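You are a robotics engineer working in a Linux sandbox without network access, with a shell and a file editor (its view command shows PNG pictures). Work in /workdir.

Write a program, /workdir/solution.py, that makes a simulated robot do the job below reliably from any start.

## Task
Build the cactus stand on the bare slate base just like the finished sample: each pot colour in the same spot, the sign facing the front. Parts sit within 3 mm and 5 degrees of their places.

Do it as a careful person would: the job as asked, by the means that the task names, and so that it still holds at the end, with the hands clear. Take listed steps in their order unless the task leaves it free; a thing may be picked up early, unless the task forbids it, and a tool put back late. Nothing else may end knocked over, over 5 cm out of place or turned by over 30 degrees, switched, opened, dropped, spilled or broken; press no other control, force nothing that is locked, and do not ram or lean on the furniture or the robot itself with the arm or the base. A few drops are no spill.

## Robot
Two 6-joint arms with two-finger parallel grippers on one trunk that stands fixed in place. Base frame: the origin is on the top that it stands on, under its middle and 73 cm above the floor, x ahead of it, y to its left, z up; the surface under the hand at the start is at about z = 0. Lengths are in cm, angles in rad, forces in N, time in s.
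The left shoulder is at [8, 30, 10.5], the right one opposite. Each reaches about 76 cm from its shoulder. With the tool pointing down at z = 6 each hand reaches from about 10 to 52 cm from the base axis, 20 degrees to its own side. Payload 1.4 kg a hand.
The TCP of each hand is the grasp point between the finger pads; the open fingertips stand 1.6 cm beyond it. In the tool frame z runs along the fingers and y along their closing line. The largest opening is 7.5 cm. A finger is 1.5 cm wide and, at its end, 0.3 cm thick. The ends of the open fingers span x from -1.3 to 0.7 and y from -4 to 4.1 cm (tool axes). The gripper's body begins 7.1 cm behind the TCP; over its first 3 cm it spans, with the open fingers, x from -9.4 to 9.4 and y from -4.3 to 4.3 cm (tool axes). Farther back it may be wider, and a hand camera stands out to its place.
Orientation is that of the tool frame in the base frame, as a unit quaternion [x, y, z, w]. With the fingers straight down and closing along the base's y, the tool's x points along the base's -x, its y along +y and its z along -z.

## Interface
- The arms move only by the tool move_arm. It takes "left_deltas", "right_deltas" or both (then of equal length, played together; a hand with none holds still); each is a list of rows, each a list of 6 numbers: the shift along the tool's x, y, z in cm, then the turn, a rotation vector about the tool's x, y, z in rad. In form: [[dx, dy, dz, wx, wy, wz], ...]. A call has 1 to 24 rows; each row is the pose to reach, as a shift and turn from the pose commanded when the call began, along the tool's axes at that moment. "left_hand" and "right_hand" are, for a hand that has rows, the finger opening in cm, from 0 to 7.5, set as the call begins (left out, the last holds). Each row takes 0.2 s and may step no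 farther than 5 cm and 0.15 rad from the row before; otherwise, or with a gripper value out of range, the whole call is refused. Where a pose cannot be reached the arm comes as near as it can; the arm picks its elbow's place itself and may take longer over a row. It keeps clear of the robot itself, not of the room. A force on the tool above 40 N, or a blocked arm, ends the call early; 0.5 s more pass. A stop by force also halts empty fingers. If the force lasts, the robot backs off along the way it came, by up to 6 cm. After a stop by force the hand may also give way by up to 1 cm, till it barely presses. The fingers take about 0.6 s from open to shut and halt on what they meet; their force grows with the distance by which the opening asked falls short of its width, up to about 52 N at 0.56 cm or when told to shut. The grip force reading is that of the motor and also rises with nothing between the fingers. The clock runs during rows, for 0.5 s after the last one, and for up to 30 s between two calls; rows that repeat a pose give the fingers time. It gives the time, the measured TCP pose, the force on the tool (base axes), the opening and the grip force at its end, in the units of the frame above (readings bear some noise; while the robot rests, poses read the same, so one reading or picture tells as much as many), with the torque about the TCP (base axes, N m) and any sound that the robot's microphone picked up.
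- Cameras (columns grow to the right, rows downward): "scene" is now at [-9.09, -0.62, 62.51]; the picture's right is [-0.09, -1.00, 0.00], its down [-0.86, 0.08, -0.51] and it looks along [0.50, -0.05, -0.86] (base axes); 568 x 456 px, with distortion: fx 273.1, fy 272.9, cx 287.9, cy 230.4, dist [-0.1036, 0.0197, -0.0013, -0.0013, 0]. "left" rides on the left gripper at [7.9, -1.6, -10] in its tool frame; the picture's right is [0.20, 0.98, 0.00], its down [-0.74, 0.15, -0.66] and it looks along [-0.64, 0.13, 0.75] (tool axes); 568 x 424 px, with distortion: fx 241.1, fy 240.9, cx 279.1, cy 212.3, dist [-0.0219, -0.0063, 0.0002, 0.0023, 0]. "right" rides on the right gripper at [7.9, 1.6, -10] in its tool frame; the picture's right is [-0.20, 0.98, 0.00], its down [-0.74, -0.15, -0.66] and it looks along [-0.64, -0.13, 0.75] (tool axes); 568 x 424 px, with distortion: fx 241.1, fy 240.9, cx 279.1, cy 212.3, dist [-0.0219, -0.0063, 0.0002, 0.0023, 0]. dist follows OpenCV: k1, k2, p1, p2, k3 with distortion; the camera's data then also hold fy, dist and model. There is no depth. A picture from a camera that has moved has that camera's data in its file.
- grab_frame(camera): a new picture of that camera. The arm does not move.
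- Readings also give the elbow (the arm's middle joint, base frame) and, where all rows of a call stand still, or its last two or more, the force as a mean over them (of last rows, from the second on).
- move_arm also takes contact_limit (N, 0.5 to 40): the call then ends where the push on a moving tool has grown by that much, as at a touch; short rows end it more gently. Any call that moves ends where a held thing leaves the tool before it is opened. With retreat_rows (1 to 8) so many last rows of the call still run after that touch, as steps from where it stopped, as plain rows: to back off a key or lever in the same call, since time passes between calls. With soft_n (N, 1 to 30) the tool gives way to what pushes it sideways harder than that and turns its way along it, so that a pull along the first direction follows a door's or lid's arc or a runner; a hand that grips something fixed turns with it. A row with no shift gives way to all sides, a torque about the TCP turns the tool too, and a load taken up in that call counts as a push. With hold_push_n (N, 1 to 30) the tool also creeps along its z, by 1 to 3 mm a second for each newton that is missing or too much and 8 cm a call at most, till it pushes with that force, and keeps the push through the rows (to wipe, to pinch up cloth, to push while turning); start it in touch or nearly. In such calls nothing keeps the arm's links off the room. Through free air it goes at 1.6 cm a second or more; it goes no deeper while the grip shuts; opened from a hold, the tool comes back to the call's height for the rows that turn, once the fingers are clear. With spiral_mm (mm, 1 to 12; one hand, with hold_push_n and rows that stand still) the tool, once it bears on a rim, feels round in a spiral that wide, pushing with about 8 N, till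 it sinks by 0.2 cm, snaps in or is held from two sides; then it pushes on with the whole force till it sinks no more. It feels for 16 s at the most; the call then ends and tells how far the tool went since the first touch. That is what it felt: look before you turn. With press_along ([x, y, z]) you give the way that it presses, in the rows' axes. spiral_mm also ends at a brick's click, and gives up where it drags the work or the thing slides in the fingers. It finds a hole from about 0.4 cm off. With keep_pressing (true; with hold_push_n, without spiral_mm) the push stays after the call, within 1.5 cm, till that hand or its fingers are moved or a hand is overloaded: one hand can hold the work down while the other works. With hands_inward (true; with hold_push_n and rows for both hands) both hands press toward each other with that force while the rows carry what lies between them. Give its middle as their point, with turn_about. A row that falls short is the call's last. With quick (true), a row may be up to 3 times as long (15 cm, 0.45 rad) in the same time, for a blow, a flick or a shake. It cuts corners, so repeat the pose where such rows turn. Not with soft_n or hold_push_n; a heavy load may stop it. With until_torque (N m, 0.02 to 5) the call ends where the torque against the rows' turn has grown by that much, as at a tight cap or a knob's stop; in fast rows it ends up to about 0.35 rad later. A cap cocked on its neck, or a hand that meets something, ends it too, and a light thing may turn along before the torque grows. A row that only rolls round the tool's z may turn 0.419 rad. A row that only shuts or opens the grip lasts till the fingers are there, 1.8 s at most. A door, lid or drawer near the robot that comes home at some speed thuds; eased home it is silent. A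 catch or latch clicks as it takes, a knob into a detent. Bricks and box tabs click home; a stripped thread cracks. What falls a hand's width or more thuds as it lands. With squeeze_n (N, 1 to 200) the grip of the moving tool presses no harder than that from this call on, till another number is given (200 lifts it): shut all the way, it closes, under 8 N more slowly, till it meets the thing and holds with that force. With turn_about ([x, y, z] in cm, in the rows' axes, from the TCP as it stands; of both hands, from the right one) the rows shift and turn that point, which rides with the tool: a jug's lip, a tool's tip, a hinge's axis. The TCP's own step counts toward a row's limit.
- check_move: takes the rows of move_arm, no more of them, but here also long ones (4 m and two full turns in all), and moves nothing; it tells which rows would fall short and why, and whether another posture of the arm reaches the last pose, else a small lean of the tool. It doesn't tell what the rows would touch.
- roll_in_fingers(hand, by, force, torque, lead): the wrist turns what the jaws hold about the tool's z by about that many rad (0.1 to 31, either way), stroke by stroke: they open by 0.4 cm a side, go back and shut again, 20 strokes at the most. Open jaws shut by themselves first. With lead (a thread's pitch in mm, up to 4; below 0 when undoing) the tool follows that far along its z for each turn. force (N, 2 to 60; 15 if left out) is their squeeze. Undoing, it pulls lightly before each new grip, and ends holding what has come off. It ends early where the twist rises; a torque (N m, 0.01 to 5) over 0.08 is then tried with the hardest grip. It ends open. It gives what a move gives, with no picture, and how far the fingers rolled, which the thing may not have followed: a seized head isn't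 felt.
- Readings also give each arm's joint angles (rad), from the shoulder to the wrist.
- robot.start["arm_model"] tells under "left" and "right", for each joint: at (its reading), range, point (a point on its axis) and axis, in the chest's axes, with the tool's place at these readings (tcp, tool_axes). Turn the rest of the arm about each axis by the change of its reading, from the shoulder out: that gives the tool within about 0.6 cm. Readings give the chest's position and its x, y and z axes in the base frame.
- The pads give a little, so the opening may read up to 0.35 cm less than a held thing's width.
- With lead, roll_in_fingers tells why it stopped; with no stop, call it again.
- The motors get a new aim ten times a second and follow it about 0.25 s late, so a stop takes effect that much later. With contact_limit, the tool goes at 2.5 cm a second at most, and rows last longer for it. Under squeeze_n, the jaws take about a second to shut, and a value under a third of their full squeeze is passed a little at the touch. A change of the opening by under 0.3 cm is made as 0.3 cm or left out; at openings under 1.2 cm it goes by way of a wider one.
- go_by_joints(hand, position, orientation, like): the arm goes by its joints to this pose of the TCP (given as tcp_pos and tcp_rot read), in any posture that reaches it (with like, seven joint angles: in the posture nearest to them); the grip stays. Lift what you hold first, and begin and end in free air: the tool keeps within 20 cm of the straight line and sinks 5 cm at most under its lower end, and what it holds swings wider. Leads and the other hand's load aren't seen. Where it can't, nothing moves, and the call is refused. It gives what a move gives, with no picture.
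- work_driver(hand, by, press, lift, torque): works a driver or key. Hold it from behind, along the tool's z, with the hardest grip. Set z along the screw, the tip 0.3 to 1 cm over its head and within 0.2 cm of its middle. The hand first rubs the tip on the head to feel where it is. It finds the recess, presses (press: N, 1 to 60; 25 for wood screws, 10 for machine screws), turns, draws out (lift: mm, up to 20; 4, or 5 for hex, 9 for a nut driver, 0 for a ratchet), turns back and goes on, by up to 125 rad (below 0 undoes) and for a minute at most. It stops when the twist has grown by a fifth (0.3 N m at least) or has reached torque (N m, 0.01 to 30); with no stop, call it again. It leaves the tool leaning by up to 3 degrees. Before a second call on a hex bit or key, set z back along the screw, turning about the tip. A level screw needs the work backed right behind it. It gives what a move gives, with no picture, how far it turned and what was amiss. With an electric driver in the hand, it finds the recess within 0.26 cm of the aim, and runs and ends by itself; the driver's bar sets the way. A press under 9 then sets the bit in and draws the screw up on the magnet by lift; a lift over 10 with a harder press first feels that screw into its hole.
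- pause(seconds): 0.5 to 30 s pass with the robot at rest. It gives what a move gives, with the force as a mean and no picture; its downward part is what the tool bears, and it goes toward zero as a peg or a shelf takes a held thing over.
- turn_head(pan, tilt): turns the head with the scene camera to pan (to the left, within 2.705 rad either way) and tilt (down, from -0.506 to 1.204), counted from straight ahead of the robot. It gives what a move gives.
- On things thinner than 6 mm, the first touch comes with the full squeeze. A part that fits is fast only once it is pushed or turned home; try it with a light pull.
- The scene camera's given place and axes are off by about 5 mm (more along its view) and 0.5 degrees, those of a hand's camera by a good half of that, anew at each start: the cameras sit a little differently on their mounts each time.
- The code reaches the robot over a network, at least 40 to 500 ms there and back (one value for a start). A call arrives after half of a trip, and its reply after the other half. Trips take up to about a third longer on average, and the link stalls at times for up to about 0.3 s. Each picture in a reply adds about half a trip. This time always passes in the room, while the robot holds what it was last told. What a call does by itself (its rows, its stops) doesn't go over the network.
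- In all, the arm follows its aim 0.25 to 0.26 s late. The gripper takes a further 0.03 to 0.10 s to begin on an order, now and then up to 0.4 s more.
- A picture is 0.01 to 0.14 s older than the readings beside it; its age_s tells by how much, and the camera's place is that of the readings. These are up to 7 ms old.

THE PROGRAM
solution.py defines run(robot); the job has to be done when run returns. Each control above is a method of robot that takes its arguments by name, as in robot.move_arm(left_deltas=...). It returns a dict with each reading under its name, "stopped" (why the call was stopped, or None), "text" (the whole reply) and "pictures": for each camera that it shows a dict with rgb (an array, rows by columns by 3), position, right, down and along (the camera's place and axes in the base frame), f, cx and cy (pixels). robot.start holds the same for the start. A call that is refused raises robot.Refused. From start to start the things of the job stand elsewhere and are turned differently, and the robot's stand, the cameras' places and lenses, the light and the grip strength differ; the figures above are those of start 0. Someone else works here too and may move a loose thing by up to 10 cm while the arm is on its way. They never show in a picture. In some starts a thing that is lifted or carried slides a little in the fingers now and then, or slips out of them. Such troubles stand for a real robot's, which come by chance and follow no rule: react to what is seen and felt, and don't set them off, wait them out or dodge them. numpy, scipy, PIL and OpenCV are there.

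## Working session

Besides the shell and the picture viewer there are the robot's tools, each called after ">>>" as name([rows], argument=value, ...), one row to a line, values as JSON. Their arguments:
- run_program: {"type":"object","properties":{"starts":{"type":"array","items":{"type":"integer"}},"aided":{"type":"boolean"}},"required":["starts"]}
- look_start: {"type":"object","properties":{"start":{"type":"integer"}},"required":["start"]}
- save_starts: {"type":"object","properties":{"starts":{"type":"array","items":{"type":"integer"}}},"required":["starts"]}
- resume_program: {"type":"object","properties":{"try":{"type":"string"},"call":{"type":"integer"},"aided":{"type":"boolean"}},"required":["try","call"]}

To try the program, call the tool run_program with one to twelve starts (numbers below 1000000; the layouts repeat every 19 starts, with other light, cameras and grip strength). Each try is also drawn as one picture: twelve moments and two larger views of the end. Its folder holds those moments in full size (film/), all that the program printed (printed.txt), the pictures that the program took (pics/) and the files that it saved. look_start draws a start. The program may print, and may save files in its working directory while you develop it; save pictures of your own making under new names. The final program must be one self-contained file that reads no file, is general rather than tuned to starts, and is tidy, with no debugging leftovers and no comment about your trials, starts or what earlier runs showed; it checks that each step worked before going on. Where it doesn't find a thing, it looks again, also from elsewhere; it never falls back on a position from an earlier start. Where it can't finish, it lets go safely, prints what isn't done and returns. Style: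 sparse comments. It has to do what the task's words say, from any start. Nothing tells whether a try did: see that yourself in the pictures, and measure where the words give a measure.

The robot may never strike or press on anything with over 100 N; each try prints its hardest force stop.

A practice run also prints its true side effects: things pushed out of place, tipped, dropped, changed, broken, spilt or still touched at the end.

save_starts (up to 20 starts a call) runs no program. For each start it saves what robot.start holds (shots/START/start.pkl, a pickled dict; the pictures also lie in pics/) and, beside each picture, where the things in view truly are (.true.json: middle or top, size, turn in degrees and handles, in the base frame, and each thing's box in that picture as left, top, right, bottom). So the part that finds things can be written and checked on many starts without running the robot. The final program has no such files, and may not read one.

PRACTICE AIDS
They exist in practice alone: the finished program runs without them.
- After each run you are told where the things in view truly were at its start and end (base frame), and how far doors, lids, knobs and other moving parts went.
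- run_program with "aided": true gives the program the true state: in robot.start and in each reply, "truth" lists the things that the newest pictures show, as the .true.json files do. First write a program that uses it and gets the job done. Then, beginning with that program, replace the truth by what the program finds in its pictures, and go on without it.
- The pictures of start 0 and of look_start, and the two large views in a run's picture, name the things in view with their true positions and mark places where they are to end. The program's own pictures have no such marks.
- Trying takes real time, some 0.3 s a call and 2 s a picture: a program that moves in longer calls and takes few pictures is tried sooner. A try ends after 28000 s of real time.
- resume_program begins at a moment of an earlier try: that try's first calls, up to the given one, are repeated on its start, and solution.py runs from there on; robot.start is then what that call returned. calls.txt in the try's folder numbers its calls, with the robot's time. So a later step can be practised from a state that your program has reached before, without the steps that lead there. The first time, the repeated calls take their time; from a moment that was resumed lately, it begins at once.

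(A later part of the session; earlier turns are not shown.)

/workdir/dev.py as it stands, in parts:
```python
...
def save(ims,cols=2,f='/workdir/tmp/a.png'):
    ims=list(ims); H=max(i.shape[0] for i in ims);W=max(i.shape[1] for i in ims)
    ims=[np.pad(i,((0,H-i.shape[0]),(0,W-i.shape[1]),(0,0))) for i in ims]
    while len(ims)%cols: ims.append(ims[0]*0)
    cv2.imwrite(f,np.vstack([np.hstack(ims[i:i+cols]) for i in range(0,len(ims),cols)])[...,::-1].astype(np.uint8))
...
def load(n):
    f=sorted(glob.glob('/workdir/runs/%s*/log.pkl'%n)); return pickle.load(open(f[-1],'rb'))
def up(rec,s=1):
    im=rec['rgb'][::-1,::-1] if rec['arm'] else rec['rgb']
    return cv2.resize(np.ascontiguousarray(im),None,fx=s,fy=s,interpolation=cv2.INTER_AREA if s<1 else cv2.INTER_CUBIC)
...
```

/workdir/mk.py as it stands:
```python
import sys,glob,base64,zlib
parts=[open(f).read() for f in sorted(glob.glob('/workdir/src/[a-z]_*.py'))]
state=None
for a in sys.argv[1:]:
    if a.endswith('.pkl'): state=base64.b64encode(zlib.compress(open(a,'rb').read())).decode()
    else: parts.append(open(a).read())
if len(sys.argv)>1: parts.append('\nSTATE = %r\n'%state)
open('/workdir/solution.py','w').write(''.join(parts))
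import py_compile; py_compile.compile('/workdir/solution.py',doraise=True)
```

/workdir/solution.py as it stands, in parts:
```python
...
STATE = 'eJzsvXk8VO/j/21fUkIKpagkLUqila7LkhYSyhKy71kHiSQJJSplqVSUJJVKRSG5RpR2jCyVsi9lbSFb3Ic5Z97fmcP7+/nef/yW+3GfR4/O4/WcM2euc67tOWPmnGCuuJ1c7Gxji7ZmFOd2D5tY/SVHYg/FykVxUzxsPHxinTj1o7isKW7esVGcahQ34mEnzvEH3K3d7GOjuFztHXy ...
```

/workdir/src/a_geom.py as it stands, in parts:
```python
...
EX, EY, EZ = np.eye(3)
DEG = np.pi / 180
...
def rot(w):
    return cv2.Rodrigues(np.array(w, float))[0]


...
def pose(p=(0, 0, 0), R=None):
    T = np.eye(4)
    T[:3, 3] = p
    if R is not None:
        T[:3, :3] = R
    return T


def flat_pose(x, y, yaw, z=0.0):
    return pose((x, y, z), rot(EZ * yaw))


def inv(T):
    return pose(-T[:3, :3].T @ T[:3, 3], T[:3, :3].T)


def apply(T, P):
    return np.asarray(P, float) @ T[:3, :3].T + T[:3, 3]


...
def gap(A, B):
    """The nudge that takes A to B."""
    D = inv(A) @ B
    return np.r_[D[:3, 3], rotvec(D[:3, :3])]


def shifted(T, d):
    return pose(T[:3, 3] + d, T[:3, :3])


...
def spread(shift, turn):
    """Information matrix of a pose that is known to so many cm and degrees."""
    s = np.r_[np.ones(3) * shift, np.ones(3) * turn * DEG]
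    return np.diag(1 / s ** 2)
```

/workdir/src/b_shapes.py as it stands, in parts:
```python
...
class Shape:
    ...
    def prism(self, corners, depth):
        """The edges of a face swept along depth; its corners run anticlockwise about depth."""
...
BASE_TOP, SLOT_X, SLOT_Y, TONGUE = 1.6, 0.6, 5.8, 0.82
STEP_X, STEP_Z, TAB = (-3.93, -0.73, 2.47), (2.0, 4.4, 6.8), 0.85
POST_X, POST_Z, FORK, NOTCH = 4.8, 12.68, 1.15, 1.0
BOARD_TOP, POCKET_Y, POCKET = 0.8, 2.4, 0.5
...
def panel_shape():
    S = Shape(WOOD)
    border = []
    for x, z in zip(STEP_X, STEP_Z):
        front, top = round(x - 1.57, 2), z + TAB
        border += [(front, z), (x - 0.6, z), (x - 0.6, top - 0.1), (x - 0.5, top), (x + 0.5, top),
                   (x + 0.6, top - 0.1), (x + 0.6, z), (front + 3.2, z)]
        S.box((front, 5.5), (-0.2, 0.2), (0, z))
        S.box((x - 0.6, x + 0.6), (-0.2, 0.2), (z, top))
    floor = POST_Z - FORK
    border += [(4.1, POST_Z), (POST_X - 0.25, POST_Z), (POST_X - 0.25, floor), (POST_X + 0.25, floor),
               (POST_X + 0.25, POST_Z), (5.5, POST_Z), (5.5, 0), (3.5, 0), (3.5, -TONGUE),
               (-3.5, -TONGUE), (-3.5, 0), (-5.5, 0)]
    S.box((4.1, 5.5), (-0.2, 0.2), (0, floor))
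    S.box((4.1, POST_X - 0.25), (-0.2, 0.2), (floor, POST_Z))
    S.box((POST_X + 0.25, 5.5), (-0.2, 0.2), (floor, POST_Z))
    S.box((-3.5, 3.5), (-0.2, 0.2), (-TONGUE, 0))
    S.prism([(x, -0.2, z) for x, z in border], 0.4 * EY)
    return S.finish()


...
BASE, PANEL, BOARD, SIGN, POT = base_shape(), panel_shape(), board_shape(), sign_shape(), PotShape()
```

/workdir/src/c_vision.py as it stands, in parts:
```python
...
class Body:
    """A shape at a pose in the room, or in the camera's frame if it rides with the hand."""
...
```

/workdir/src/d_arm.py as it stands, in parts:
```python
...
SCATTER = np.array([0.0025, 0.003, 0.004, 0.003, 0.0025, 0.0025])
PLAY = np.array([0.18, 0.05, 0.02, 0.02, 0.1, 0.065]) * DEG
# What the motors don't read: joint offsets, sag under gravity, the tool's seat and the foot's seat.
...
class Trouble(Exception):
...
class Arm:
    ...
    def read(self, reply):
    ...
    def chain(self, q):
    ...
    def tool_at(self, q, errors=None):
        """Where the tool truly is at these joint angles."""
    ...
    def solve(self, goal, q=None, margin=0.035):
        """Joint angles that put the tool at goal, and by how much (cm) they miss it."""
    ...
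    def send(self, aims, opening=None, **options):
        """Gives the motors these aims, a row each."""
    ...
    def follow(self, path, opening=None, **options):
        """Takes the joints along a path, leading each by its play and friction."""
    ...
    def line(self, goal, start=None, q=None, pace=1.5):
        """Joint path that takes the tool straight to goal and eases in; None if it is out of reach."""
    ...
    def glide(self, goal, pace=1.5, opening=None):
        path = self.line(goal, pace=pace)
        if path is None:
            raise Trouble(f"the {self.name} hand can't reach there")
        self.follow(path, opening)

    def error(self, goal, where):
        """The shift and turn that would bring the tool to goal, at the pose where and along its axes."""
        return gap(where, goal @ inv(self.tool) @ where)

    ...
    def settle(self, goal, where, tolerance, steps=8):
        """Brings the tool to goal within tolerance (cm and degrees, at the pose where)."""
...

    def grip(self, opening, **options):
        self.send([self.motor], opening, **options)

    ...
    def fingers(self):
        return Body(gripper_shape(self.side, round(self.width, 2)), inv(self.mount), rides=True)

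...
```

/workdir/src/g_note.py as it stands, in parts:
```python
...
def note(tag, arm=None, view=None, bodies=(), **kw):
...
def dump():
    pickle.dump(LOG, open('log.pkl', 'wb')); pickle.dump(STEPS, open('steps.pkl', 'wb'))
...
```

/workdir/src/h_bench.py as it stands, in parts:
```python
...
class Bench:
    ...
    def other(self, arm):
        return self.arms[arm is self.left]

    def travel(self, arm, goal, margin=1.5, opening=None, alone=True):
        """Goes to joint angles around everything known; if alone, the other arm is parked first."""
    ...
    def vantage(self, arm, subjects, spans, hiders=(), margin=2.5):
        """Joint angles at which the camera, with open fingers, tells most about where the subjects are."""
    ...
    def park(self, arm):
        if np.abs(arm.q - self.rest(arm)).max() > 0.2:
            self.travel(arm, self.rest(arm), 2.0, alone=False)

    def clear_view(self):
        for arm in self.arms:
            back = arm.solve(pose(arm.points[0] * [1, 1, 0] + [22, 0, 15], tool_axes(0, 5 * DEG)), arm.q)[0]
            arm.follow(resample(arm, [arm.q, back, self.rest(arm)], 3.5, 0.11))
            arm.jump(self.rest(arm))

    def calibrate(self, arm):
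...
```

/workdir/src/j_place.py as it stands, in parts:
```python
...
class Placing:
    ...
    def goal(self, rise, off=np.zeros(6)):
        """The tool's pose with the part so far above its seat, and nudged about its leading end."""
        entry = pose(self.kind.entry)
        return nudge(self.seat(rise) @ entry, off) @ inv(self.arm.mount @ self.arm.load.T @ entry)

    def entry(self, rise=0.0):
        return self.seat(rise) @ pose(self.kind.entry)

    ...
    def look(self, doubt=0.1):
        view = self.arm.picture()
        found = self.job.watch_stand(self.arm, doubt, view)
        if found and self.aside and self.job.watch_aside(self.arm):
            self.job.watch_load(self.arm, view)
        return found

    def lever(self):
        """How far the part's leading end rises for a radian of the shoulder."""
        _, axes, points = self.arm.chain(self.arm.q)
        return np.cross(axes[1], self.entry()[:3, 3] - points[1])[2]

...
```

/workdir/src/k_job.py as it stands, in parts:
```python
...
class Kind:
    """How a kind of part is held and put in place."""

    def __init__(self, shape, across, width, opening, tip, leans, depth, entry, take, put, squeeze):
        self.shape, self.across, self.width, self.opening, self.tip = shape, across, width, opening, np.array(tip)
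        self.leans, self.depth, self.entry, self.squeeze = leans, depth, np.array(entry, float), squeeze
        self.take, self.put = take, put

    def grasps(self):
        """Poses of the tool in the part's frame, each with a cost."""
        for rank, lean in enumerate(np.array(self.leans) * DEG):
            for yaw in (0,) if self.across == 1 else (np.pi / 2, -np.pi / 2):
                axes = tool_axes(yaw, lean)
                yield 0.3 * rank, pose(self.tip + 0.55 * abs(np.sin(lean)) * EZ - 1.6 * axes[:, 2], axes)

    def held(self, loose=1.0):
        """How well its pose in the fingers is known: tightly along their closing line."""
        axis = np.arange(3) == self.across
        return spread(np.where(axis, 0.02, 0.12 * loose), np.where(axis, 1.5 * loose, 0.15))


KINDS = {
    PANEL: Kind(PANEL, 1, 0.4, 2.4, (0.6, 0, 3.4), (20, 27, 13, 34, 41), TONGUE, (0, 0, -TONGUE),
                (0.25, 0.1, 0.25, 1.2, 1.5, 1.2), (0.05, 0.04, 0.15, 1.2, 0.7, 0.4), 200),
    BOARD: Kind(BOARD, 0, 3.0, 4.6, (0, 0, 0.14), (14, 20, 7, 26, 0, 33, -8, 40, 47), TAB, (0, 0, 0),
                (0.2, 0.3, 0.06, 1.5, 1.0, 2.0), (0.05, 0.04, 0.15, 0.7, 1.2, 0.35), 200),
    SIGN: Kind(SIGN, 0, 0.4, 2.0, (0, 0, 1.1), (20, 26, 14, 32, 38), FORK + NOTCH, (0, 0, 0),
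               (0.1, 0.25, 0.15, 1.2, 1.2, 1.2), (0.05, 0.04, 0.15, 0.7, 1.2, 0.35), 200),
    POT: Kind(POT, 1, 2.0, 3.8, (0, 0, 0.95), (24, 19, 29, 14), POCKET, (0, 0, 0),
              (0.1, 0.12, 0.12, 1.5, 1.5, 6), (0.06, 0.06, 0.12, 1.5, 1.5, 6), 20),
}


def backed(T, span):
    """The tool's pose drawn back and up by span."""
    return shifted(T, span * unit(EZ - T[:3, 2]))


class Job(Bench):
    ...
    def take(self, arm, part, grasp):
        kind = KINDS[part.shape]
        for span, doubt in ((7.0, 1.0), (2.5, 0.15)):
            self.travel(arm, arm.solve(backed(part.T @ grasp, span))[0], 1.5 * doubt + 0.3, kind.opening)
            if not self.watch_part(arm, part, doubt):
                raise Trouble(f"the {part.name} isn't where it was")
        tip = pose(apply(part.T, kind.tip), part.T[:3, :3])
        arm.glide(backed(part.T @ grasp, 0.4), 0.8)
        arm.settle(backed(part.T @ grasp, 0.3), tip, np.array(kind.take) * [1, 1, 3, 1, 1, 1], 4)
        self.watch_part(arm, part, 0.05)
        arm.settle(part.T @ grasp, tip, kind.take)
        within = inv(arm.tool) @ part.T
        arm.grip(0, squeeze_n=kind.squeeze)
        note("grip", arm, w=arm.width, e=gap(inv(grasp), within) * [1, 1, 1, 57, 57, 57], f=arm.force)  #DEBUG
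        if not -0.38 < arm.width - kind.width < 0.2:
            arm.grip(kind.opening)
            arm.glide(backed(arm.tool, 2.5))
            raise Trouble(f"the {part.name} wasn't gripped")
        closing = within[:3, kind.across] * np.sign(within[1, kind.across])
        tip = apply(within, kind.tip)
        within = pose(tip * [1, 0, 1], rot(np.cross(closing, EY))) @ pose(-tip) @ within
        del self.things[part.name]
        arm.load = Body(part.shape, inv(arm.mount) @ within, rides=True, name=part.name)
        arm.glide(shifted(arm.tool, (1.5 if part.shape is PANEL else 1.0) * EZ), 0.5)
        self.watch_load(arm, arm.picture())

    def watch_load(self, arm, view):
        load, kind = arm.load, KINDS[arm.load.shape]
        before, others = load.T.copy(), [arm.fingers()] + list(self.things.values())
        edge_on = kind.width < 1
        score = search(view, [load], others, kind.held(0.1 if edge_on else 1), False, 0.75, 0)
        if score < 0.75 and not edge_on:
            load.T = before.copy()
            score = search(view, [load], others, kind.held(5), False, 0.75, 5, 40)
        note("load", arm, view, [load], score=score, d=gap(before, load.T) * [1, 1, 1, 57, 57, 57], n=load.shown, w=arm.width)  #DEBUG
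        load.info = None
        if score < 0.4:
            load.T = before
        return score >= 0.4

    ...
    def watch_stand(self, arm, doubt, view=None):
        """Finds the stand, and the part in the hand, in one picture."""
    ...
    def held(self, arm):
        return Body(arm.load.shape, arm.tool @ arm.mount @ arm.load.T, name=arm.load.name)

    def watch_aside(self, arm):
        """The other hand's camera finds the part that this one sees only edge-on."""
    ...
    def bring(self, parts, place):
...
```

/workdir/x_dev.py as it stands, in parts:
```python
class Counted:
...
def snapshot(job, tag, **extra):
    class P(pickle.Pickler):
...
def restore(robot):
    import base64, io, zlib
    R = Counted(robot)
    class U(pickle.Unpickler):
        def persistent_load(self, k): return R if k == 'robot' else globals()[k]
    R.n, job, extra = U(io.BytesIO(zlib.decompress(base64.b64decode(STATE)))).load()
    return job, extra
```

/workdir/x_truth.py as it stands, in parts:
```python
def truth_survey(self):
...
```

```bash
cd /workdir && python - <<'E'
import pickle,glob,numpy as np
np.set_printoptions(precision=2,suppress=True,linewidth=200)
D=pickle.load(open(sorted(glob.glob('runs/*/kp.pkl'))[-1],'rb'))
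off=np.array([d[0] for d in D]); W=np.array([np.r_[d[2],d[3]] for d in D]); X=np.c_[off,np.ones(len(D))]
A=np.linalg.lstsq(X,W,rcond=None)[0]; print(A.T); print('res',(W-X@A).std(0),'sd',W.std(0))
J=D[0][1]*np.array([.01,.01,.01,1,1,1])[:,None]
print('tau=J^T W\n',(J.T@A.T)[:,:6])
print('-inv JT\n',-np.linalg.inv(J.T))
for d in D[:8]: print(d[0]*1000,d[2],d[3])
E
```

```text
[[ 121.94  -55.86   52.97   10.78   -1.05   17.79    0.09]
 [  28.14  142.41 -129.96  -21.76  -22.59   20.89   -1.34]
 [ -22.49   62.25  157.07  -15.42    3.84    7.61    1.37]
 [   1.44    0.54    0.55   -1.81   -1.04   -0.68    0.03]
 [   7.39    3.99    3.64   -2.18    4.89    2.21   -0.14]
 [   2.86   -0.43   -1.23   -0.51   -0.6    -7.68    0.02]]
res [0.53 1.26 0.95 0.03 0.09 0.03] sd [1.41 2.54 2.05 0.06 0.18 0.12]
tau=J^T W
 [[-52.3   -7.26   7.53   0.87   5.39  -2.81]
 [ 12.48 -18.08 -62.73   2.81  -0.92  -2.35]
 [  3.98  25.46 -80.41  -4.68  -5.4    1.24]
 [ -0.95  36.83 -37.16  -7.87  -3.88   2.83]
 [ 14.6    0.62  -1.04   0.65  -6.66   0.51]
 [  0.83  -6.65   4.61   1.18   1.05  -7.49]]
-inv JT
 [[ 2.32 -1.39  1.9   0.41  0.52  2.44]
 [ 1.07  3.69 -5.25  1.99  0.24  1.12]
 [ 0.    0.43  3.37 -3.81  0.   -0.  ]
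 [-0.18 -0.86  1.3  -1.38 -0.45 -0.09]
 [ 0.39 -0.36  0.66 -0.64  0.97  0.19]
 [-0.05 -0.22  0.34 -0.54 -0.23 -1.1 ]]
[ -0.64  27.08   6.35   3.16 -11.89   7.88] [-0.53, 0.89, 4.69] [0.08, 0.05, -0.06]
[  5.86  34.5   -1.19 -35.81 -13.21   1.19] [-1.9, 4.97, 4.69] [0.17, -0.09, 0.01]
[-14.04  22.1   -8.23 -23.27  -8.21  -4.84] [-3.9, 4.0, 2.49] [0.04, -0.17, 0.03]
[ 3.25 35.29  7.31 25.61 -7.91 11.57] [-1.25, 3.93, 3.16] [-0.02, -0.15, -0.11]
[  4.99  23.81   1.66 -29.88  -6.08   7.73] [-0.88, 4.0, 2.4] [0.05, -0.04, -0.07]
[-4.99 20.79  6.8   4.77  9.3  10.44] [-1.01, -0.49, 4.18] [0.06, -0.09, -0.07]
[ -2.88  22.47  17.01  27.87 -21.99  28.99] [-0.08, 0.76, 4.12] [-0.04, -0.22, -0.27]
[  3.79  30.7   13.54 -20.55  32.21  33.58] [0.31, 2.35, 5.9] [0.02, 0.44, -0.26]
```

```bash
cd /workdir
python - <<'E'
p='/workdir/src/b_shapes.py'; s=open(p).read()
s=s.replace("""    S.prism([(x, -0.2, z) for x, z in border], 0.4 * EY)
""","""    S.prism([(x, -0.2, z) for x, z in border], 0.4 * EY)
    S.lines = [line for line in S.lines if max(line[0][2], line[1][2]) > -0.1]
""")
open(p,'w').write(s)
p='/workdir/src/k_job.py'; s=open(p).read()
s=s.replace("""        return spread(np.where(axis, 0.02, 0.12 * loose), np.where(axis, 1.5 * loose, 0.15))
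""","""        shift, turn = (0.02, 0.2) if self.width < 1 else (0.05, 1.0)
        return spread(np.where(axis, shift, 0.12 * loose), np.where(axis, 1.5 * loose, turn))

    def pinched(self, within):
        \"\"\"The part's pose in the tool's frame once the fingers have centred and squared it.\"\"\"
        closing = within[:3, self.across] * np.sign(within[1, self.across])
        tip = apply(within, self.tip)
        return pose(tip * [1, 0, 1], rot(np.cross(closing, EY))) @ pose(-tip) @ within
""")
s=s.replace("""        closing = within[:3, kind.across] * np.sign(within[1, kind.across])
        tip = apply(within, kind.tip)
        within = pose(tip * [1, 0, 1], rot(np.cross(closing, EY))) @ pose(-tip) @ within
""","").replace("arm.load = Body(part.shape, inv(arm.mount) @ within,","arm.load = Body(part.shape, inv(arm.mount) @ kind.pinched(within),")
s=s.replace("""        before, others = load.T.copy(), [arm.fingers()] + list(self.things.values())
        edge_on""","""        load.T = inv(arm.mount) @ kind.pinched(arm.mount @ load.T)
        before, others = load.T.copy(), [arm.fingers()] + list(self.things.values())
        edge_on""")
open(p,'w').write(s)
p='/workdir/src/d_arm.py'; s=open(p).read()
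s=s.replace("""PLAY = np""","""STIFFNESS = np.array([8000, 8000, 8000, 1000, 1000, 1000])
PLAY = np""")
s=s.replace("""    def grip(self""","""    def levers(self, point):
        \"\"\"How far a point that rides with the tool rises for a radian of each joint.\"\"\"
        _, axes, points = self.chain(self.q)
        return np.cross(axes, point - points)[:, 2]

    def bearing(self, point, force):
        \"\"\"What the motors' aims must add to press that point straight down with a force.\"\"\"
        levers = self.levers(point)
        return -levers * force / STIFFNESS - np.sign(levers[1]) * self.friction * np.eye(6)[1]

    def grip(self""")
open(p,'w').write(s)
E
cat > e7.py <<'E'


def run(robot):
    job, ex = restore(robot); P = ex['P']; arm = P.arm; kind = P.kind; D = [1, 1, 1, 57, 57, 57]
    job.things.pop(arm.load.name, None); arm.load.shape = PANEL
    rng = np.random.default_rng(0)
    try:
        for k in range(22):
            off = rng.normal(size=6) * [.05, .06, 0, 0, 0, .5 * DEG]
            def above(rise):
                q = arm.solve(P.goal(kind.depth, off), arm.q)[0]; q[1] += rise / P.lever(); return arm.tool_at(q)
            if P.error()[2] < kind.depth + .1:
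                arm.follow(arm.line(shifted(arm.tool, (kind.depth + .4 - P.error()[2]) * EZ), pace=.4))
            arm.glide(above(.3), .7)
            P.look()
            arm.settle(above(.25), P.entry(kind.depth), np.array(kind.put) * [1, 1, 1, 1, 1, 1])
            e0 = P.error(); point = P.entry(kind.depth)[:3, 3]
            q = arm.motor.copy(); q[1] -= (e0[2] - kind.depth) / P.lever()
            arm.send([q + arm.bearing(point, 0), q + arm.bearing(point, 1.5)])
            job.watch_stand(arm, .1); e1 = P.error(); zs = []
            for F in (4, 8, 12):
                arm.send([q + arm.bearing(point, F - 2), q + arm.bearing(point, F)]); zs.append(P.error()[2])
                if zs[-1] < .2: break
            print(k, (e0 * D)[[0, 1, 5]], 'touch', e1 * D, np.array(zs), (P.error() * D)[[0, 1, 5]], 'IN' if zs[-1] < .3 else '')
    except Trouble as e:
        print('TROUBLE', e)
    finally:
        dump()
E
python mk.py x_dev.py e7.py runs/013_start0/snap_068_aligned.pkl
```

```text
(no output)
```

>>> resume_program(try="013_start0", call=68)

```text
start 0: the program ran to its end; ended at 336 s after 273 calls; force stops 0; side effects: cs side0 is still touched; picture: runs/018_start0/film.png
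truly, at the start (base frame, cm): bare slate base middle [25.5, -10.6, 0.8], turned -88.0 degrees; stepped side panel middle [44.8, 9.5, 7.2], turned -90.0 degrees; stepped side panel middle [44.8, 4.5, 7.2], turned -90.0 degrees; plant shelf board middle [8.3, -7.2, 0.4], turned 98.0 degrees; plant shelf board middle [26.4, 5.5, 0.4], turned -59.0 degrees; plant shelf board middle [34.9, 7.5, 0.4], turned -84.0 degrees; red-potted cactus middle [19.4, -23.7, 1.5], turned -116.0 degrees; pink-potted cactus middle [15.0, -17.7, 2.3], turned -87.0 degrees; yellow-potted cactus middle [28.0, -26.0, 1.7], turned -133.0 degrees; blue-potted cactus middle [30.2, -30.9, 1.5], turned -61.0 degrees; black-potted cactus middle [37.3, -18.5, 2.3], turned -165.0 degrees; white-potted cactus middle [35.6, -27.3, 2.0], turned -75.0 degrees; little shop sign middle [41.5, -7.5, 1.7], turned -90.0 degrees; white eaves frame middle [42.3, 25.5, 0.4], turned -90.0 degrees; gold finial middle [41.6, 35.5, 1.3], turned 90.0 degrees; glazed roof middle [27.3, 26.0, 3.2], turned -90.0 degrees
truly, at the end (base frame, cm): bare slate base middle [25.4, -10.6, 0.8], turned -88.0 degrees; stepped side panel middle [25.8, -4.8, 7.7], turned -88.0 degrees; stepped side panel middle [44.8, 4.5, 7.2], turned -90.0 degrees; plant shelf board middle [8.3, -7.2, 0.4], turned 98.0 degrees; plant shelf board middle [26.4, 5.5, 0.4], turned -59.0 degrees; plant shelf board middle [34.9, 7.5, 0.4], turned -84.0 degrees; red-potted cactus middle [19.4, -23.7, 1.5], turned -116.0 degrees; pink-potted cactus middle [15.0, -17.7, 2.3], turned -87.0 degrees; yellow-potted cactus middle [28.0, -26.0, 1.7], turned -133.0 degrees; blue-potted cactus middle [30.2, -30.9, 1.5], turned -61.0 degrees; black-potted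 cactus middle [37.3, -18.5, 2.3], turned -165.0 degrees; white-potted cactus middle [35.6, -27.3, 2.0], turned -75.0 degrees; little shop sign middle [41.5, -7.5, 1.7], turned -90.0 degrees; orange crate kit middle [32.3, -43.0, 0.9], turned -88.0 degrees; green cactus kit middle [24.3, -43.0, 0.9], turned -88.0 degrees; finished sample stand middle [54.6, -27.9, 7.5], turned -116.0 degrees
0 [ 0.07 -0.06 -0.32] touch [ 0.01  0.01  0.35  1.39  0.64 -0.35] [-0.14] [-0.04  0.03 -0.24] IN
1 [ 0.07 -0.02 -0.81] touch [ 0.05 -0.    0.85  0.39 -0.4  -0.97] [ 0.73 -0.11] [-0.17  0.02 -0.64] IN
2 [-0.08 -0.08 -0.38] touch [-0.04 -0.01  0.6  -0.05 -0.38 -0.48] [-0.1] [-0.1   0.01 -0.42] IN
3 [ 0.   -0.01 -0.24] touch [ 0.04  0.01  0.79 -0.18  0.14 -0.55] [0.06] [-0.05  0.02 -0.46] IN
4 [ 0.03 -0.04  0.01] touch [ 0.02  0.03  0.15  0.21  0.89 -0.21] [0.08] [-0.    0.07 -0.21] IN
5 [-0.   -0.06  0.71] touch [ 0.03  0.02  0.77  0.12 -0.7   0.55] [ 0.64 -0.18] [-0.12  0.07  0.41] IN
6 [-0.01 -0.1   0.35] touch [0.02 0.01 0.38 0.1  0.4  0.35] [0.01] [-0.02  0.02  0.33] IN
7 [-0.05  0.01  1.18] touch [-0.16  0.05  0.93 -0.27  0.29  0.91] [0.87 0.81 0.75] [-0.48  0.04  0.8 ] 
8 [ 0.05 -0.01  0.55] touch [0.01 0.01 0.53 0.1  0.66 0.26] [0.03] [0.   0.04 0.27] IN
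9 [-0.11 -0.04 -0.01] touch [-0.13  0.02  0.95  0.01 -0.24 -0.04] [0.84 0.78 0.67] [-0.57 -0.04 -0.21] 
10 [-0.01 -0.13  0.35] touch [-0.01  0.    0.46  0.16  0.82  0.31] [0.19] [-0.03  0.04  0.31] IN
11 [0.14 0.05 0.15] touch [ 0.09  0.03  0.25  0.54 -0.36  0.12] [-0.02] [0.01 0.07 0.1 ] IN
12 [ 0.1  -0.1   0.28] touch [ 0.04  0.01  0.67  0.33 -0.25  0.29] [0.04] [-0.07  0.04  0.26] IN
13 [ 0.01  0.08 -0.86] touch [ 0.08  0.17  0.74 -0.22  0.5  -0.85] [0.64 0.54 0.51] [-0.22  0.19 -0.97] 
14 [-0.19 -0.07  0.64] touch [-0.17 -0.1   0.95 -0.15 -0.16  0.58] [0.92 0.83 0.77] [-0.5  -0.12  0.44] 
15 [-0.07  0.02  0.9 ] touch [-0.07  0.11  0.97 -0.57  0.12  1.06] [0.91 0.83 0.76] [-0.28  0.16  1.  ] 
16 [ 0.   -0.06  0.31] touch [ 0.03  0.02  0.61 -0.03  0.13  0.21] [-0.09] [-0.02  0.05  0.2 ] IN
17 [-0.04 -0.15  0.5 ] touch [-0.2  -0.08  0.87 -0.29  0.83  0.29] [0.8  0.67 0.6 ] [-0.51 -0.06  0.19] 
18 [-0.15  0.01  0.21] touch [-0.15  0.04  0.79  0.23 -0.25 -0.01] [0.7  0.59 0.54] [-0.45  0.06 -0.15] 
19 [ 0.12 -0.06  0.92] touch [0.06 0.01 0.62 0.13 0.19 1.  ] [0.57 0.45 0.34] [-0.21  0.03  0.92] 
20 [-0.    0.02 -0.  ] touch [ 0.02  0.03  0.55 -0.1  -0.63  0.  ] [0.14] [0.   0.06 0.02] IN
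21 [-0.01 -0.06  0.16] touch [ 0.04  0.02  0.52  0.02 -0.5  -0.01] [-0.09] [-0.01  0.07 -0.07] IN
```

```bash
cd /workdir
cat > src/j_place.py <<'E'


# ---------------------------------------------------------------- putting a part in its place

class Placing:
    def __init__(self, job, arm, place, turn):
        self.job, self.arm, self.place, self.turn = job, arm, place, turn
        self.kind = KINDS[arm.load.shape]
        self.aside = self.kind.width < 1

    def seat(self, rise=0.0):
        return self.job.seat(self.place) @ flat_pose(0, 0, self.turn, rise)

    def goal(self, rise):
        """The tool's pose with the part so far above its seat."""
        return self.seat(rise) @ inv(self.arm.mount @ self.arm.load.T)

    def entry(self, rise=0.0):
        return self.seat(rise) @ pose(self.kind.entry)

    def error(self):
        """Where the part's leading end is, from its seat."""
        return gap(self.entry(), self.job.held(self.arm).T @ pose(self.kind.entry))

    def look(self, doubt=0.1):
        found = self.job.watch_stand(self.arm, doubt)
        if found and self.aside:
            self.job.watch_aside(self.arm)
        return found

    def above(self, rim, rise):
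        """The pose from which the shoulder alone brings the part down onto a rim."""
        q = self.arm.solve(self.goal(rim), self.arm.q)[0]
        q[1] += rise / self.arm.levers(self.entry(rim)[:3, 3])[1]
        return self.arm.tool_at(q)

    def tell(self, tag):  #DEBUG
        note(tag, self.arm, e=self.error() * [1, 1, 1, 57, 57, 57], f=self.arm.force)  #DEBUG

    def arrive(self):
        job, arm, helper = self.job, self.arm, self.job.other(self.arm)
        job.travel(arm, arm.solve(self.goal(self.kind.rims[0] + 1.5))[0])
        if not job.watch_stand(arm, 1.0):
            raise Trouble("the stand isn't where it was")
        if self.aside:
            q = job.vantage(helper, [job.held(arm), job.base], (24, 30, 36))
            job.travel(helper, q, 2.5, 7.5, alone=False)
            job.watch_aside(arm)

    def align(self, rim):
        arm, tolerance = self.arm, np.array(self.kind.put)
        arm.glide(self.above(rim, 0.35), 0.7)
        for _ in range(3):
            self.look()
            if arm.settle(self.above(rim, 0.25), self.entry(rim), 1.3 * tolerance, 0) < 1:
                break
            arm.settle(self.above(rim, 0.25), self.entry(rim), tolerance)

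    def tap(self, rim):
        """Lets the part down onto a rim, ever more firmly; true if it goes past."""
        arm, point = self.arm, self.entry(rim)[:3, 3]
        q = arm.motor.copy()
        q[1] -= (self.error()[2] - rim) / arm.levers(point)[1]
        for forces in ((0, 1.5), (3, 4), (5.5, 7)):
            arm.send([q + arm.bearing(point, force) for force in forces])
            self.tell("tap")  #DEBUG
            if self.error()[2] < rim - 0.22 - 0.025 * forces[1]:
                return True
        return False

    def press(self):
        """Pushes the part home; true if it is seen to sit there."""
        arm, point = self.arm, self.entry()[:3, 3]
        for force in (4, 9):
            path = arm.line(self.goal(0), pace=0.3)
            if path is None:
                return False
            arm.send([q + arm.bearing(point, f) for q, f in zip(path, np.linspace(1, force, len(path)))])
            self.look()
            self.tell("press")  #DEBUG
            e = self.error()
            if e[2] + np.abs(e[3:5]) @ self.kind.reach < 0.2:
                return True
        return False

    def release(self):
        job, arm = self.job, self.arm
        part = Body(arm.load.shape, self.seat(), name=arm.load.name)
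        arm.send([arm.motor])
        arm.grip(self.kind.width + 1.2)
        arm.load = None
        job.things[part.name] = job.built[self.place] = part
        arm.glide(backed(arm.tool, 1.0), 0.5)
        job.travel(arm, arm.solve(backed(arm.tool, 3.0), arm.q)[0], 0.3)
        job.watch_stand(arm, 0.3)

    def run(self):
        arm = self.arm
        self.arrive()
        snapshot(self.job, "hover", P=self)  #DEBUG
        for _ in range(10):
            rims = [rim for rim in self.kind.rims if self.error()[2] > rim - 0.45] or self.kind.rims[-1:]
            if self.error()[2] < rims[0] + 0.1:
                arm.glide(shifted(arm.tool, (rims[0] + 0.35 - self.error()[2]) * EZ), 0.4)
            self.align(rims[0])
            self.tell("aligned")  #DEBUG
            if self.tap(rims[0]) and len(rims) == 1 and self.press():
                return self.release()
        raise Trouble(f"the {arm.load.name} doesn't go in")
E
python - <<'E'
p='/workdir/src/k_job.py'; s=open(p).read()
a=s.index("    def __init__(self, shape, across"); b=s.index("    def grasps")
s=s[:a]+'''    def __init__(self, shape, across, width, opening, tip, leans, rims, entry, reach, take, put, squeeze):
        self.shape, self.across, self.width, self.opening, self.tip = shape, across, width, opening, np.array(tip)
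        self.leans, self.rims, self.entry, self.reach = leans, rims, np.array(entry, float), np.array(reach)
        self.take, self.put, self.squeeze, self.depth = take, put, squeeze, rims[0]

'''+s[b:]
a=s.index("KINDS = {"); b=s.index("def backed")
s=s[:a]+'''KINDS = {
    PANEL: Kind(PANEL, 1, 0.4, 2.4, (0.6, 0, 3.4), (20, 27, 13, 34, 41), [TONGUE], (0, 0, -TONGUE), (0, 3),
                (0.25, 0.1, 0.25, 1.2, 1.5, 1.2), (0.045, 0.04, 0.15, 1.2, 0.7, 0.4), 200),
    BOARD: Kind(BOARD, 0, 3.0, 4.6, (0, 0, 0.14), (14, 20, 7, 26, 0, 33, -8, 40, 47), [TAB], (0, 0, 0), (5, 0),
                (0.2, 0.3, 0.06, 1.5, 1.0, 2.0), (0.05, 0.04, 0.15, 0.7, 1.2, 0.35), 200),
    SIGN: Kind(SIGN, 0, 0.4, 2.0, (0, 0, 1.1), (20, 26, 14, 32, 38), [FORK + NOTCH, FORK], (0, 0, 0), (5, 0),
               (0.1, 0.25, 0.15, 1.2, 1.2, 1.2), (0.05, 0.04, 0.15, 0.7, 1.2, 0.35), 200),
    POT: Kind(POT, 1, 2.0, 3.8, (0, 0, 0.95), (24, 19, 29, 14), [POCKET], (0, 0, 0), (0, 0),
              (0.1, 0.12, 0.12, 1.5, 1.5, 6), (0.06, 0.06, 0.12, 1.5, 1.5, 6), 20),
}


'''+s[b:]
open(p,'w').write(s)
E
cat > e6.py <<'E'


def run(robot):
    if STATE:
        B, ex = restore(robot)
    else:
        B, ex = Job(Counted(robot)), {}
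    T = B.things
    try:
        if not STATE:
            B.clear_view(); truth_survey(B)
            for A in B.arms: B.calibrate(A)
        if 'P' in ex: ex['P'].run()
        loose = lambda sh: [b for b in T.values() if b.shape is sh and b not in B.built.values()]
        for place in [("panel", 1), ("panel", -1)] + [("board", k) for k in range(3)] + [("pot", k, s) for k in (2, 1, 0) for s in (1, -1)] + [("sign",)]:
            if place in B.built: continue
            snapshot(B, '_'.join(map(str, place)))
            parts = {'panel': lambda: [max(loose(PANEL), key=lambda b: b.T[1, 3])], 'board': lambda: loose(BOARD), 'pot': lambda: loose(POT)[:1], 'sign': lambda: loose(SIGN)}[place[0]]()
            B.bring(parts, place)
        for A in B.arms: B.park(A)
    except Trouble as e:
        print('TROUBLE', e)
    finally:
        dump()
E
python mk.py x_dev.py x_truth.py e6.py; sed -i "s/else: print('other'.*/else: pass/" x_truth.py; python mk.py x_dev.py x_truth.py e6.py
```

```text
(no output)
```

>>> run_program(starts=[0], aided=true)

```text
start 0: the program ran to its end; ended at 307 s after 223 calls; force stops 0; side effects: none; picture: runs/019_start0/film.png
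truly, at the start (base frame, cm): bare slate base middle [25.5, -10.6, 0.8], turned -88.0 degrees; stepped side panel middle [44.8, 9.5, 7.2], turned -90.0 degrees; stepped side panel middle [44.8, 4.5, 7.2], turned -90.0 degrees; plant shelf board middle [8.3, -7.2, 0.4], turned 98.0 degrees; plant shelf board middle [26.4, 5.5, 0.4], turned -59.0 degrees; plant shelf board middle [34.9, 7.5, 0.4], turned -84.0 degrees; red-potted cactus middle [19.4, -23.7, 1.5], turned -116.0 degrees; pink-potted cactus middle [15.0, -17.7, 2.3], turned -87.0 degrees; yellow-potted cactus middle [28.0, -26.0, 1.7], turned -133.0 degrees; blue-potted cactus middle [30.2, -30.9, 1.5], turned -61.0 degrees; black-potted cactus middle [37.3, -18.5, 2.3], turned -165.0 degrees; white-potted cactus middle [35.6, -27.3, 2.0], turned -75.0 degrees; little shop sign middle [41.5, -7.5, 1.7], turned -90.0 degrees; white eaves frame middle [42.3, 25.5, 0.4], turned -90.0 degrees; gold finial middle [41.6, 35.5, 1.3], turned 90.0 degrees; glazed roof middle [27.3, 26.0, 3.2], turned -90.0 degrees
truly, at the end (base frame, cm): bare slate base middle [25.5, -10.6, 0.8], turned -88.0 degrees; stepped side panel middle [25.8, -4.8, 7.5], turned -88.0 degrees; stepped side panel middle [26.3, -16.4, 7.5], turned -88.0 degrees; plant shelf board middle [8.3, -7.2, 0.4], turned 98.0 degrees; plant shelf board middle [22.1, -10.8, 4.0], turned -88.0 degrees; plant shelf board middle [25.3, -10.6, 6.4], turned -88.0 degrees; red-potted cactus middle [19.4, -23.7, 1.5], turned -116.0 degrees; pink-potted cactus middle [15.0, -17.7, 2.3], turned -87.0 degrees; yellow-potted cactus middle [28.0, -26.0, 1.7], turned -133.0 degrees; blue-potted cactus middle [30.2, -30.9, 1.5], turned -61.0 degrees;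 black-potted cactus middle [37.3, -18.5, 2.3], turned -165.0 degrees; white-potted cactus middle [35.6, -27.3, 2.0], turned -75.0 degrees; little shop sign middle [41.5, -7.5, 1.7], turned -90.0 degrees; brick plinth middle [29.5, 42.0, 1.0], turned -90.0 degrees; glazed roof middle [27.3, 26.0, 3.2], turned -90.0 degrees; seedling trough middle [41.3, 42.3, 1.1], turned -90.0 degrees
truly, parts that move: brown mailer left inner wall turns from 90 (shut) to 0 (open) degrees: 0 at the start, 0 to 0 on the way, 0 at the end; brown mailer left lid wing turns from 90 (shut) to 0 (open) degrees: 0 at the start, 0 to 0 on the way, 0 at the end; brown mailer left back ear turns from 90 (shut) to 0 (open) degrees: 0 at the start, 0 to 0 on the way, 0 at the end
TROUBLE the board 0 wasn't gripped
```

```bash
cd /workdir; sed -n '18,$p' runs/019*/log.txt | grep -vE "^[0-9]+ (load|settle)" | cut -c1-150 | tail -90
```

```text
17 snapshot 39 panel_1 
18 plan ('panel', 1) panel 1 l cost=0. lean=20. turn=0.
19 part panel 1 l score=0.78 d=[0.02,0.13,-0.26,0.14,-0.05,-0.52] n=273.
20 part panel 1 l score=0.81 d=[-0.16,0.1,-0.13,0.31,0.09,0.31] n=250.
22 part panel 1 l score=0.74 d=[0.12,0.04,0.06,0.08,0.24,0.07] n=215.
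24 grip l w=0.34 e=[0.18,-0.04,-0.03,-0.39,0.1,0.07] f=[1.4,-0.6,0.8]
27 stand l score=0.99 d=[0.18,0.36,-0.07,0.34,0.28,0.17] sd=[0.04,0.03,0.02] lean=[]
28 aside r score=0.77 s2=0.91 d=[-0.02,0.,0.,-0.,0.4,0.] sd=[0.03,0.02,0.03] n=188.
29 snapshot 56 hover 
31 stand l score=0.99 d=[-0.03,-0.18,0.12,-0.22,-0.14,-0.1] sd=[0.03,0.02,0.02] lean=[]
32 aside r score=0.79 s2=0.81 d=[0.04,-0.,-0.22,-0.,-0.14,-0.01] sd=[0.03,0.02,0.03] n=196.
36 stand l score=0.99 d=[-0.05,-0.01,-0.07,-0.02,0.1,-0.02] sd=[0.04,0.02,0.02] lean=[]
37 aside r score=0.81 s2=0.91 d=[-0.07,0.,0.2,-0.,-0.06,-0.] sd=[0.03,0.02,0.04] n=190.
41 stand l score=0.99 d=[-0.01,-0.,-0.02,0.03,0.,-0.07] sd=[0.04,0.02,0.02] lean=[]
42 aside r score=0.81 s2=0.89 d=[-0.03,-0.,-0.01,-0.01,0.25,-0.02] sd=[0.03,0.02,0.03] n=201.
44 aligned l e=[0.04,-0.1,0.93,-0.59,-0.02,-0.13] f=[-1.8,2.1,0.8]
45 tap l e=[-0.,-0.02,0.72,-0.26,0.15,-0.13] f=[0.8,-0.1,2.2]
46 tap l e=[-0.13,0.06,-0.02,0.54,0.77,-0.09] f=[0.6,0.5,1.9]
48 stand l score=0.97 d=[-0.09,0.05,-0.11,0.1,0.3,-0.01] sd=[0.03,0.02,0.02] lean=[]
49 aside r score=0.76 s2=0.82 d=[0.02,0.,0.01,-0.,-0.1,0.] sd=[0.03,0.02,0.04] n=175.
50 press l e=[-0.02,0.01,-0.02,0.39,0.41,0.01] f=[-0.7,-3.6,8.7]
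51 stand l score=0.92 d=[0.08,-0.18,0.23,-0.37,-0.26,-0.06] sd=[0.05,0.03,0.02] lean=[0.17]
52 snapshot 83 panel_-1 
53 plan ('panel', -1) panel 2 r cost=0.3 lean=27. turn=0.
54 part panel 2 r score=0.84 d=[0.09,-0.1,-0.3,0.02,0.09,0.01] n=286.
55 part panel 2 r score=0.82 d=[0.1,0.05,0.13,0.02,0.2,-0.12] n=257.
57 part panel 2 r score=0.81 d=[-0.1,-0.01,-0.15,-0.18,-0.01,-0.05] n=251.
59 grip r w=0.34 e=[0.08,0.07,0.1,0.53,-0.37,0.12] f=[-3.,-1.7,0.5]
62 stand r score=0.86 d=[-0.12,-0.23,-0.05,0.14,-0.4,0.13] sd=[0.06,0.04,0.04] lean=[0.31]
63 aside l score=0.64 s2=0.84 d=[-0.11,-0.,-0.16,-0.01,-0.89,0.02] sd=[0.03,0.02,0.04] n=224.
64 snapshot 100 hover 
66 stand r score=0.85 d=[-0.03,0.17,0.03,0.03,0.18,0.05] sd=[0.04,0.04,0.03] lean=[0.18]
67 aside l score=0.69 s2=0.87 d=[-0.05,-0.,0.1,0.03,0.04,0.01] sd=[0.03,0.02,0.04] n=220.
71 stand r score=0.84 d=[0.06,0.01,-0.01,0.04,-0.09,-0.02] sd=[0.05,0.04,0.03] lean=[0.13]
72 aside l score=0.68 s2=0.88 d=[-0.02,-0.,-0.01,-0.,0.02,0.02] sd=[0.04,0.02,0.03] n=220.
76 stand r score=0.84 d=[-0.03,0.05,0.05,0.1,0.02,0.07] sd=[0.04,0.04,0.03] lean=[0.09]
77 aside l score=0.68 s2=0.88 d=[-0.03,-0.,0.06,-0.01,0.11,0.05] sd=[0.03,0.02,0.04] n=228.
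79 aligned r e=[0.05,0.02,1.17,0.5,-0.31,-0.14] f=[0.3,0.7,0.8]
80 tap r e=[-0.09,-0.07,0.82,0.01,0.43,-0.12] f=[-1.8,-1.5,3.7]
81 tap r e=[-0.21,-0.05,0.38,-0.41,1.33,-0.05] f=[0.1,-1.1,0.5]
83 stand r score=0.83 d=[-0.08,-0.06,-0.12,-0.19,0.26,0.1] sd=[0.04,0.03,0.02] lean=[0.15]
84 aside l score=0.75 s2=0.84 d=[0.1,-0.,-0.03,-0.02,-0.21,0.05] sd=[0.04,0.02,0.05] n=225.
85 press r e=[-0.06,-0.01,0.17,-0.14,0.76,-0.13] f=[0.7,1.3,8.4]
87 stand r score=0.82 d=[-0.06,0.02,-0.05,0.04,0.15,0.06] sd=[0.04,0.03,0.02] lean=[0.2]
88 aside l score=0.74 s2=0.83 d=[-0.02,0.,-0.07,-0.02,-0.19,0.05] sd=[0.03,0.02,0.04] n=225.
89 press r e=[-0.06,0.01,0.07,0.16,0.25,-0.13] f=[0.3,-1.,12.1]
90 stand r score=0.82 d=[0.32,0.13,0.17,0.22,-0.45,-0.17] sd=[0.05,0.04,0.03] lean=[0.12,0.04]
91 snapshot 133 board_0 
92 plan ('board', 0) board 1 l cost=0. lean=14. turn=0.
93 part board 1 l score=0.89 d=[0.02,0.22,-0.01,0.71,-0.1,-0.77] n=252.
94 part board 1 l score=0.9 d=[-0.12,0.02,-0.01,-0.,0.01,-0.04] n=252.
96 part board 1 l score=0.94 d=[0.09,-0.09,-0.03,-0.24,-0.24,0.03] n=287.
98 grip l w=2.92 e=[0.08,-0.3,-0.01,-0.89,-0.18,0.14] f=[-0.8,0.8,-0.2]
101 stand l score=0.86 d=[-0.06,0.01,-0.01,-0.12,0.55,-0.25] sd=[0.03,0.04,0.02] lean=[-0.01,-0.]
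102 snapshot 147 hover 
104 stand l score=0.84 d=[-0.09,-0.13,0.05,-0.18,0.03,-0.07] sd=[0.03,0.03,0.02] lean=[-0.04,-0.53]
108 stand l score=0.87 d=[0.01,0.04,-0.1,0.15,-0.02,0.06] sd=[0.03,0.03,0.02] lean=[-0.03,-0.13]
112 stand l score=0.85 d=[0.01,-0.01,-0.02,0.01,0.,-0.05] sd=[0.03,0.03,0.02] lean=[-0.07,0.01]
114 aligned l e=[-0.05,-0.01,1.14,-0.31,0.46,-0.13] f=[0.9,-2.7,0.1]
115 tap l e=[-0.08,0.11,0.32,0.73,0.81,-0.11] f=[-0.7,3.7,1.6]
117 stand l score=0.85 d=[-0.03,0.07,-0.05,0.08,0.01,0.02] sd=[0.03,0.03,0.02] lean=[0.2,0.47]
118 press l e=[0.02,-0.08,-0.08,-0.17,0.36,-0.09] f=[2.1,-4.8,9.9]
119 stand l score=0.79 d=[0.14,-0.14,0.05,-0.17,-0.14,0.09] sd=[0.03,0.04,0.02] lean=[-0.19,0.33]
120 snapshot 164 board_1 
121 plan ('board', 1) board 2 l cost=1.6 lean=14. turn=0.
122 part board 2 l score=0.93 d=[-0.28,0.13,-0.18,0.28,-0.18,-0.79] n=252.
123 part board 2 l score=0.96 d=[0.11,-0.09,-0.01,-0.15,-0.4,0.02] n=289.
125 part board 2 l score=0.97 d=[-0.02,-0.05,-0.06,-0.05,-0.19,-0.23] n=277.
127 grip l w=2.92 e=[-0.11,-0.11,-0.12,-0.51,-0.11,0.05] f=[0.7,-0.1,1.3]
130 stand l score=0.85 d=[0.05,0.12,0.06,0.07,0.16,0.39] sd=[0.04,0.04,0.02] lean=[-0.27,0.18]
131 snapshot 184 hover 
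133 stand l score=0.72 d=[-0.05,0.03,-0.05,0.13,-0.1,-0.22] sd=[0.03,0.04,0.02] lean=[0.55,0.14]
137 stand l score=0.81 d=[0.02,-0.02,-0.03,0.04,-0.07,-0.05] sd=[0.03,0.03,0.02] lean=[-0.25,-0.03]
139 aligned l e=[0.01,-0.02,1.04,-0.77,0.51,0.01] f=[-0.5,-0.4,-0.1]
140 tap l e=[-0.05,-0.06,0.38,-0.22,0.99,-0.03] f=[-0.2,-1.3,2.1]
142 stand l score=0.84 d=[-0.17,0.04,-0.16,0.1,0.24,-0.15] sd=[0.03,0.03,0.02] lean=[-0.41,-0.22]
143 press l e=[-0.02,-0.02,-0.05,-0.04,0.89,-0.09] f=[1.4,-5.6,10.6]
144 stand l score=0.8 d=[0.16,-0.23,0.19,-0.43,-0.25,0.1] sd=[0.04,0.04,0.02] lean=[-0.22,-0.22]
145 snapshot 199 board_2 
146 plan ('board', 2) board 0 r cost=0.3 lean=20. turn=0.
147 part board 0 r score=0.89 d=[0.12,0.08,0.43,-0.63,-0.2,-0.62] n=252.
148 part board 0 r score=0.94 d=[-0.16,-0.03,-0.09,0.13,-0.07,0.31] n=251.
150 part board 0 r score=0.91 d=[0.07,0.08,-0.04,0.26,-0.03,-0.06] n=251.
152 grip r w=0. e=[0.06,0.51,-0.89,1.1,-0.08,0.13] f=[-0.2,2.5,1.2]
```

```bash
cd /workdir && tail -8 runs/019*/log.txt | cut -c1-150; tail -22 runs/019*/calls.txt | tr '\n' ';'; python - <<'E'
exec(open('/workdir/dev.py').read())
L=load('019')
for r in L[147:153]: print(r['tag'],r['q'],r['aim']-r['motor'],r['tool'][:3,3],r['tool'][:3,0],r['tool'][:3,2])
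save([up(L[147]),up(L[150])],2)
E
```

```text
145 snapshot 199 board_2 
146 plan ('board', 2) board 0 r cost=0.3 lean=20. turn=0.
147 part board 0 r score=0.89 d=[0.12,0.08,0.43,-0.63,-0.2,-0.62] n=252.
148 part board 0 r score=0.94 d=[-0.16,-0.03,-0.09,0.13,-0.07,0.31] n=251.
149 settle r k=4. e=[0.01,0.53,-0.71,1.06,-0.09,0.32]
150 part board 0 r score=0.91 d=[0.07,0.08,-0.04,0.26,-0.03,-0.06] n=251.
151 settle r k=8. e=[0.06,0.51,-0.89,1.1,-0.08,0.13]
152 grip r w=0. e=[0.06,0.51,-0.89,1.1,-0.08,0.13] f=[-0.2,2.5,1.2]
202 288.6 s move_arm;203 289.9 s move_arm;204 290.0 s grab_frame;205 291.5 s move_arm;206 291.6 s grab_frame;207 292.9 s move_arm;208 293.7 s move_arm;209 294.6 s move_arm;210 295.4 s move_arm;211 296.2 s move_arm;212 296.3 s grab_frame;213 297.2 s move_arm;214 298.0 s move_arm;215 298.8 s move_arm;216 299.6 s move_arm;217 300.6 s move_arm;218 301.4 s move_arm;219 302.2 s move_arm;220 303.0 s move_arm;221 303.8 s move_arm;222 305.1 s move_arm;223 306.5 s move_arm;part board 0 [ 1.482 -0.389  2.277  0.872  1.477 -0.201] [ 0.009 -0.011  0.012 -0.014 -0.002 -0.014] [ 8.579 -9.098  8.671] [ 0.126 -0.933 -0.338] [-0.046  0.335 -0.941]
part board 0 [ 1.493 -0.308  2.385  0.702  1.487 -0.187] [ 0.014  0.011  0.014 -0.024  0.014  0.015] [ 8.522 -8.403  4.624] [ 0.122 -0.941 -0.317] [-0.041  0.314 -0.948]
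settle [ 1.505 -0.281  2.425  0.634  1.495 -0.176] [ 0.016  0.058  0.001 -0.042 -0.001 -0.001] [ 8.37  -8.214  3.207] [ 0.123 -0.941 -0.316] [-0.037  0.314 -0.949]
part board 0 [ 1.505 -0.281  2.425  0.634  1.495 -0.176] [ 0.016  0.058  0.001 -0.042 -0.001 -0.001] [ 8.37  -8.214  3.207] [ 0.123 -0.941 -0.316] [-0.037  0.314 -0.949]
settle [ 1.505 -0.277  2.429  0.622  1.494 -0.178] [ 0.001  0.075 -0.002 -0.046 -0.014 -0.014] [ 8.374 -8.071  3.053] [ 0.125 -0.939 -0.32 ] [-0.038  0.318 -0.947]
grip [ 1.505 -0.342  2.431  0.637  1.494 -0.177] [-0.     0.066 -0.002 -0.016 -0.004 -0.003] [ 8.374 -8.058  4.249] [ 0.125 -0.923 -0.364] [-0.035  0.363 -0.931]
```

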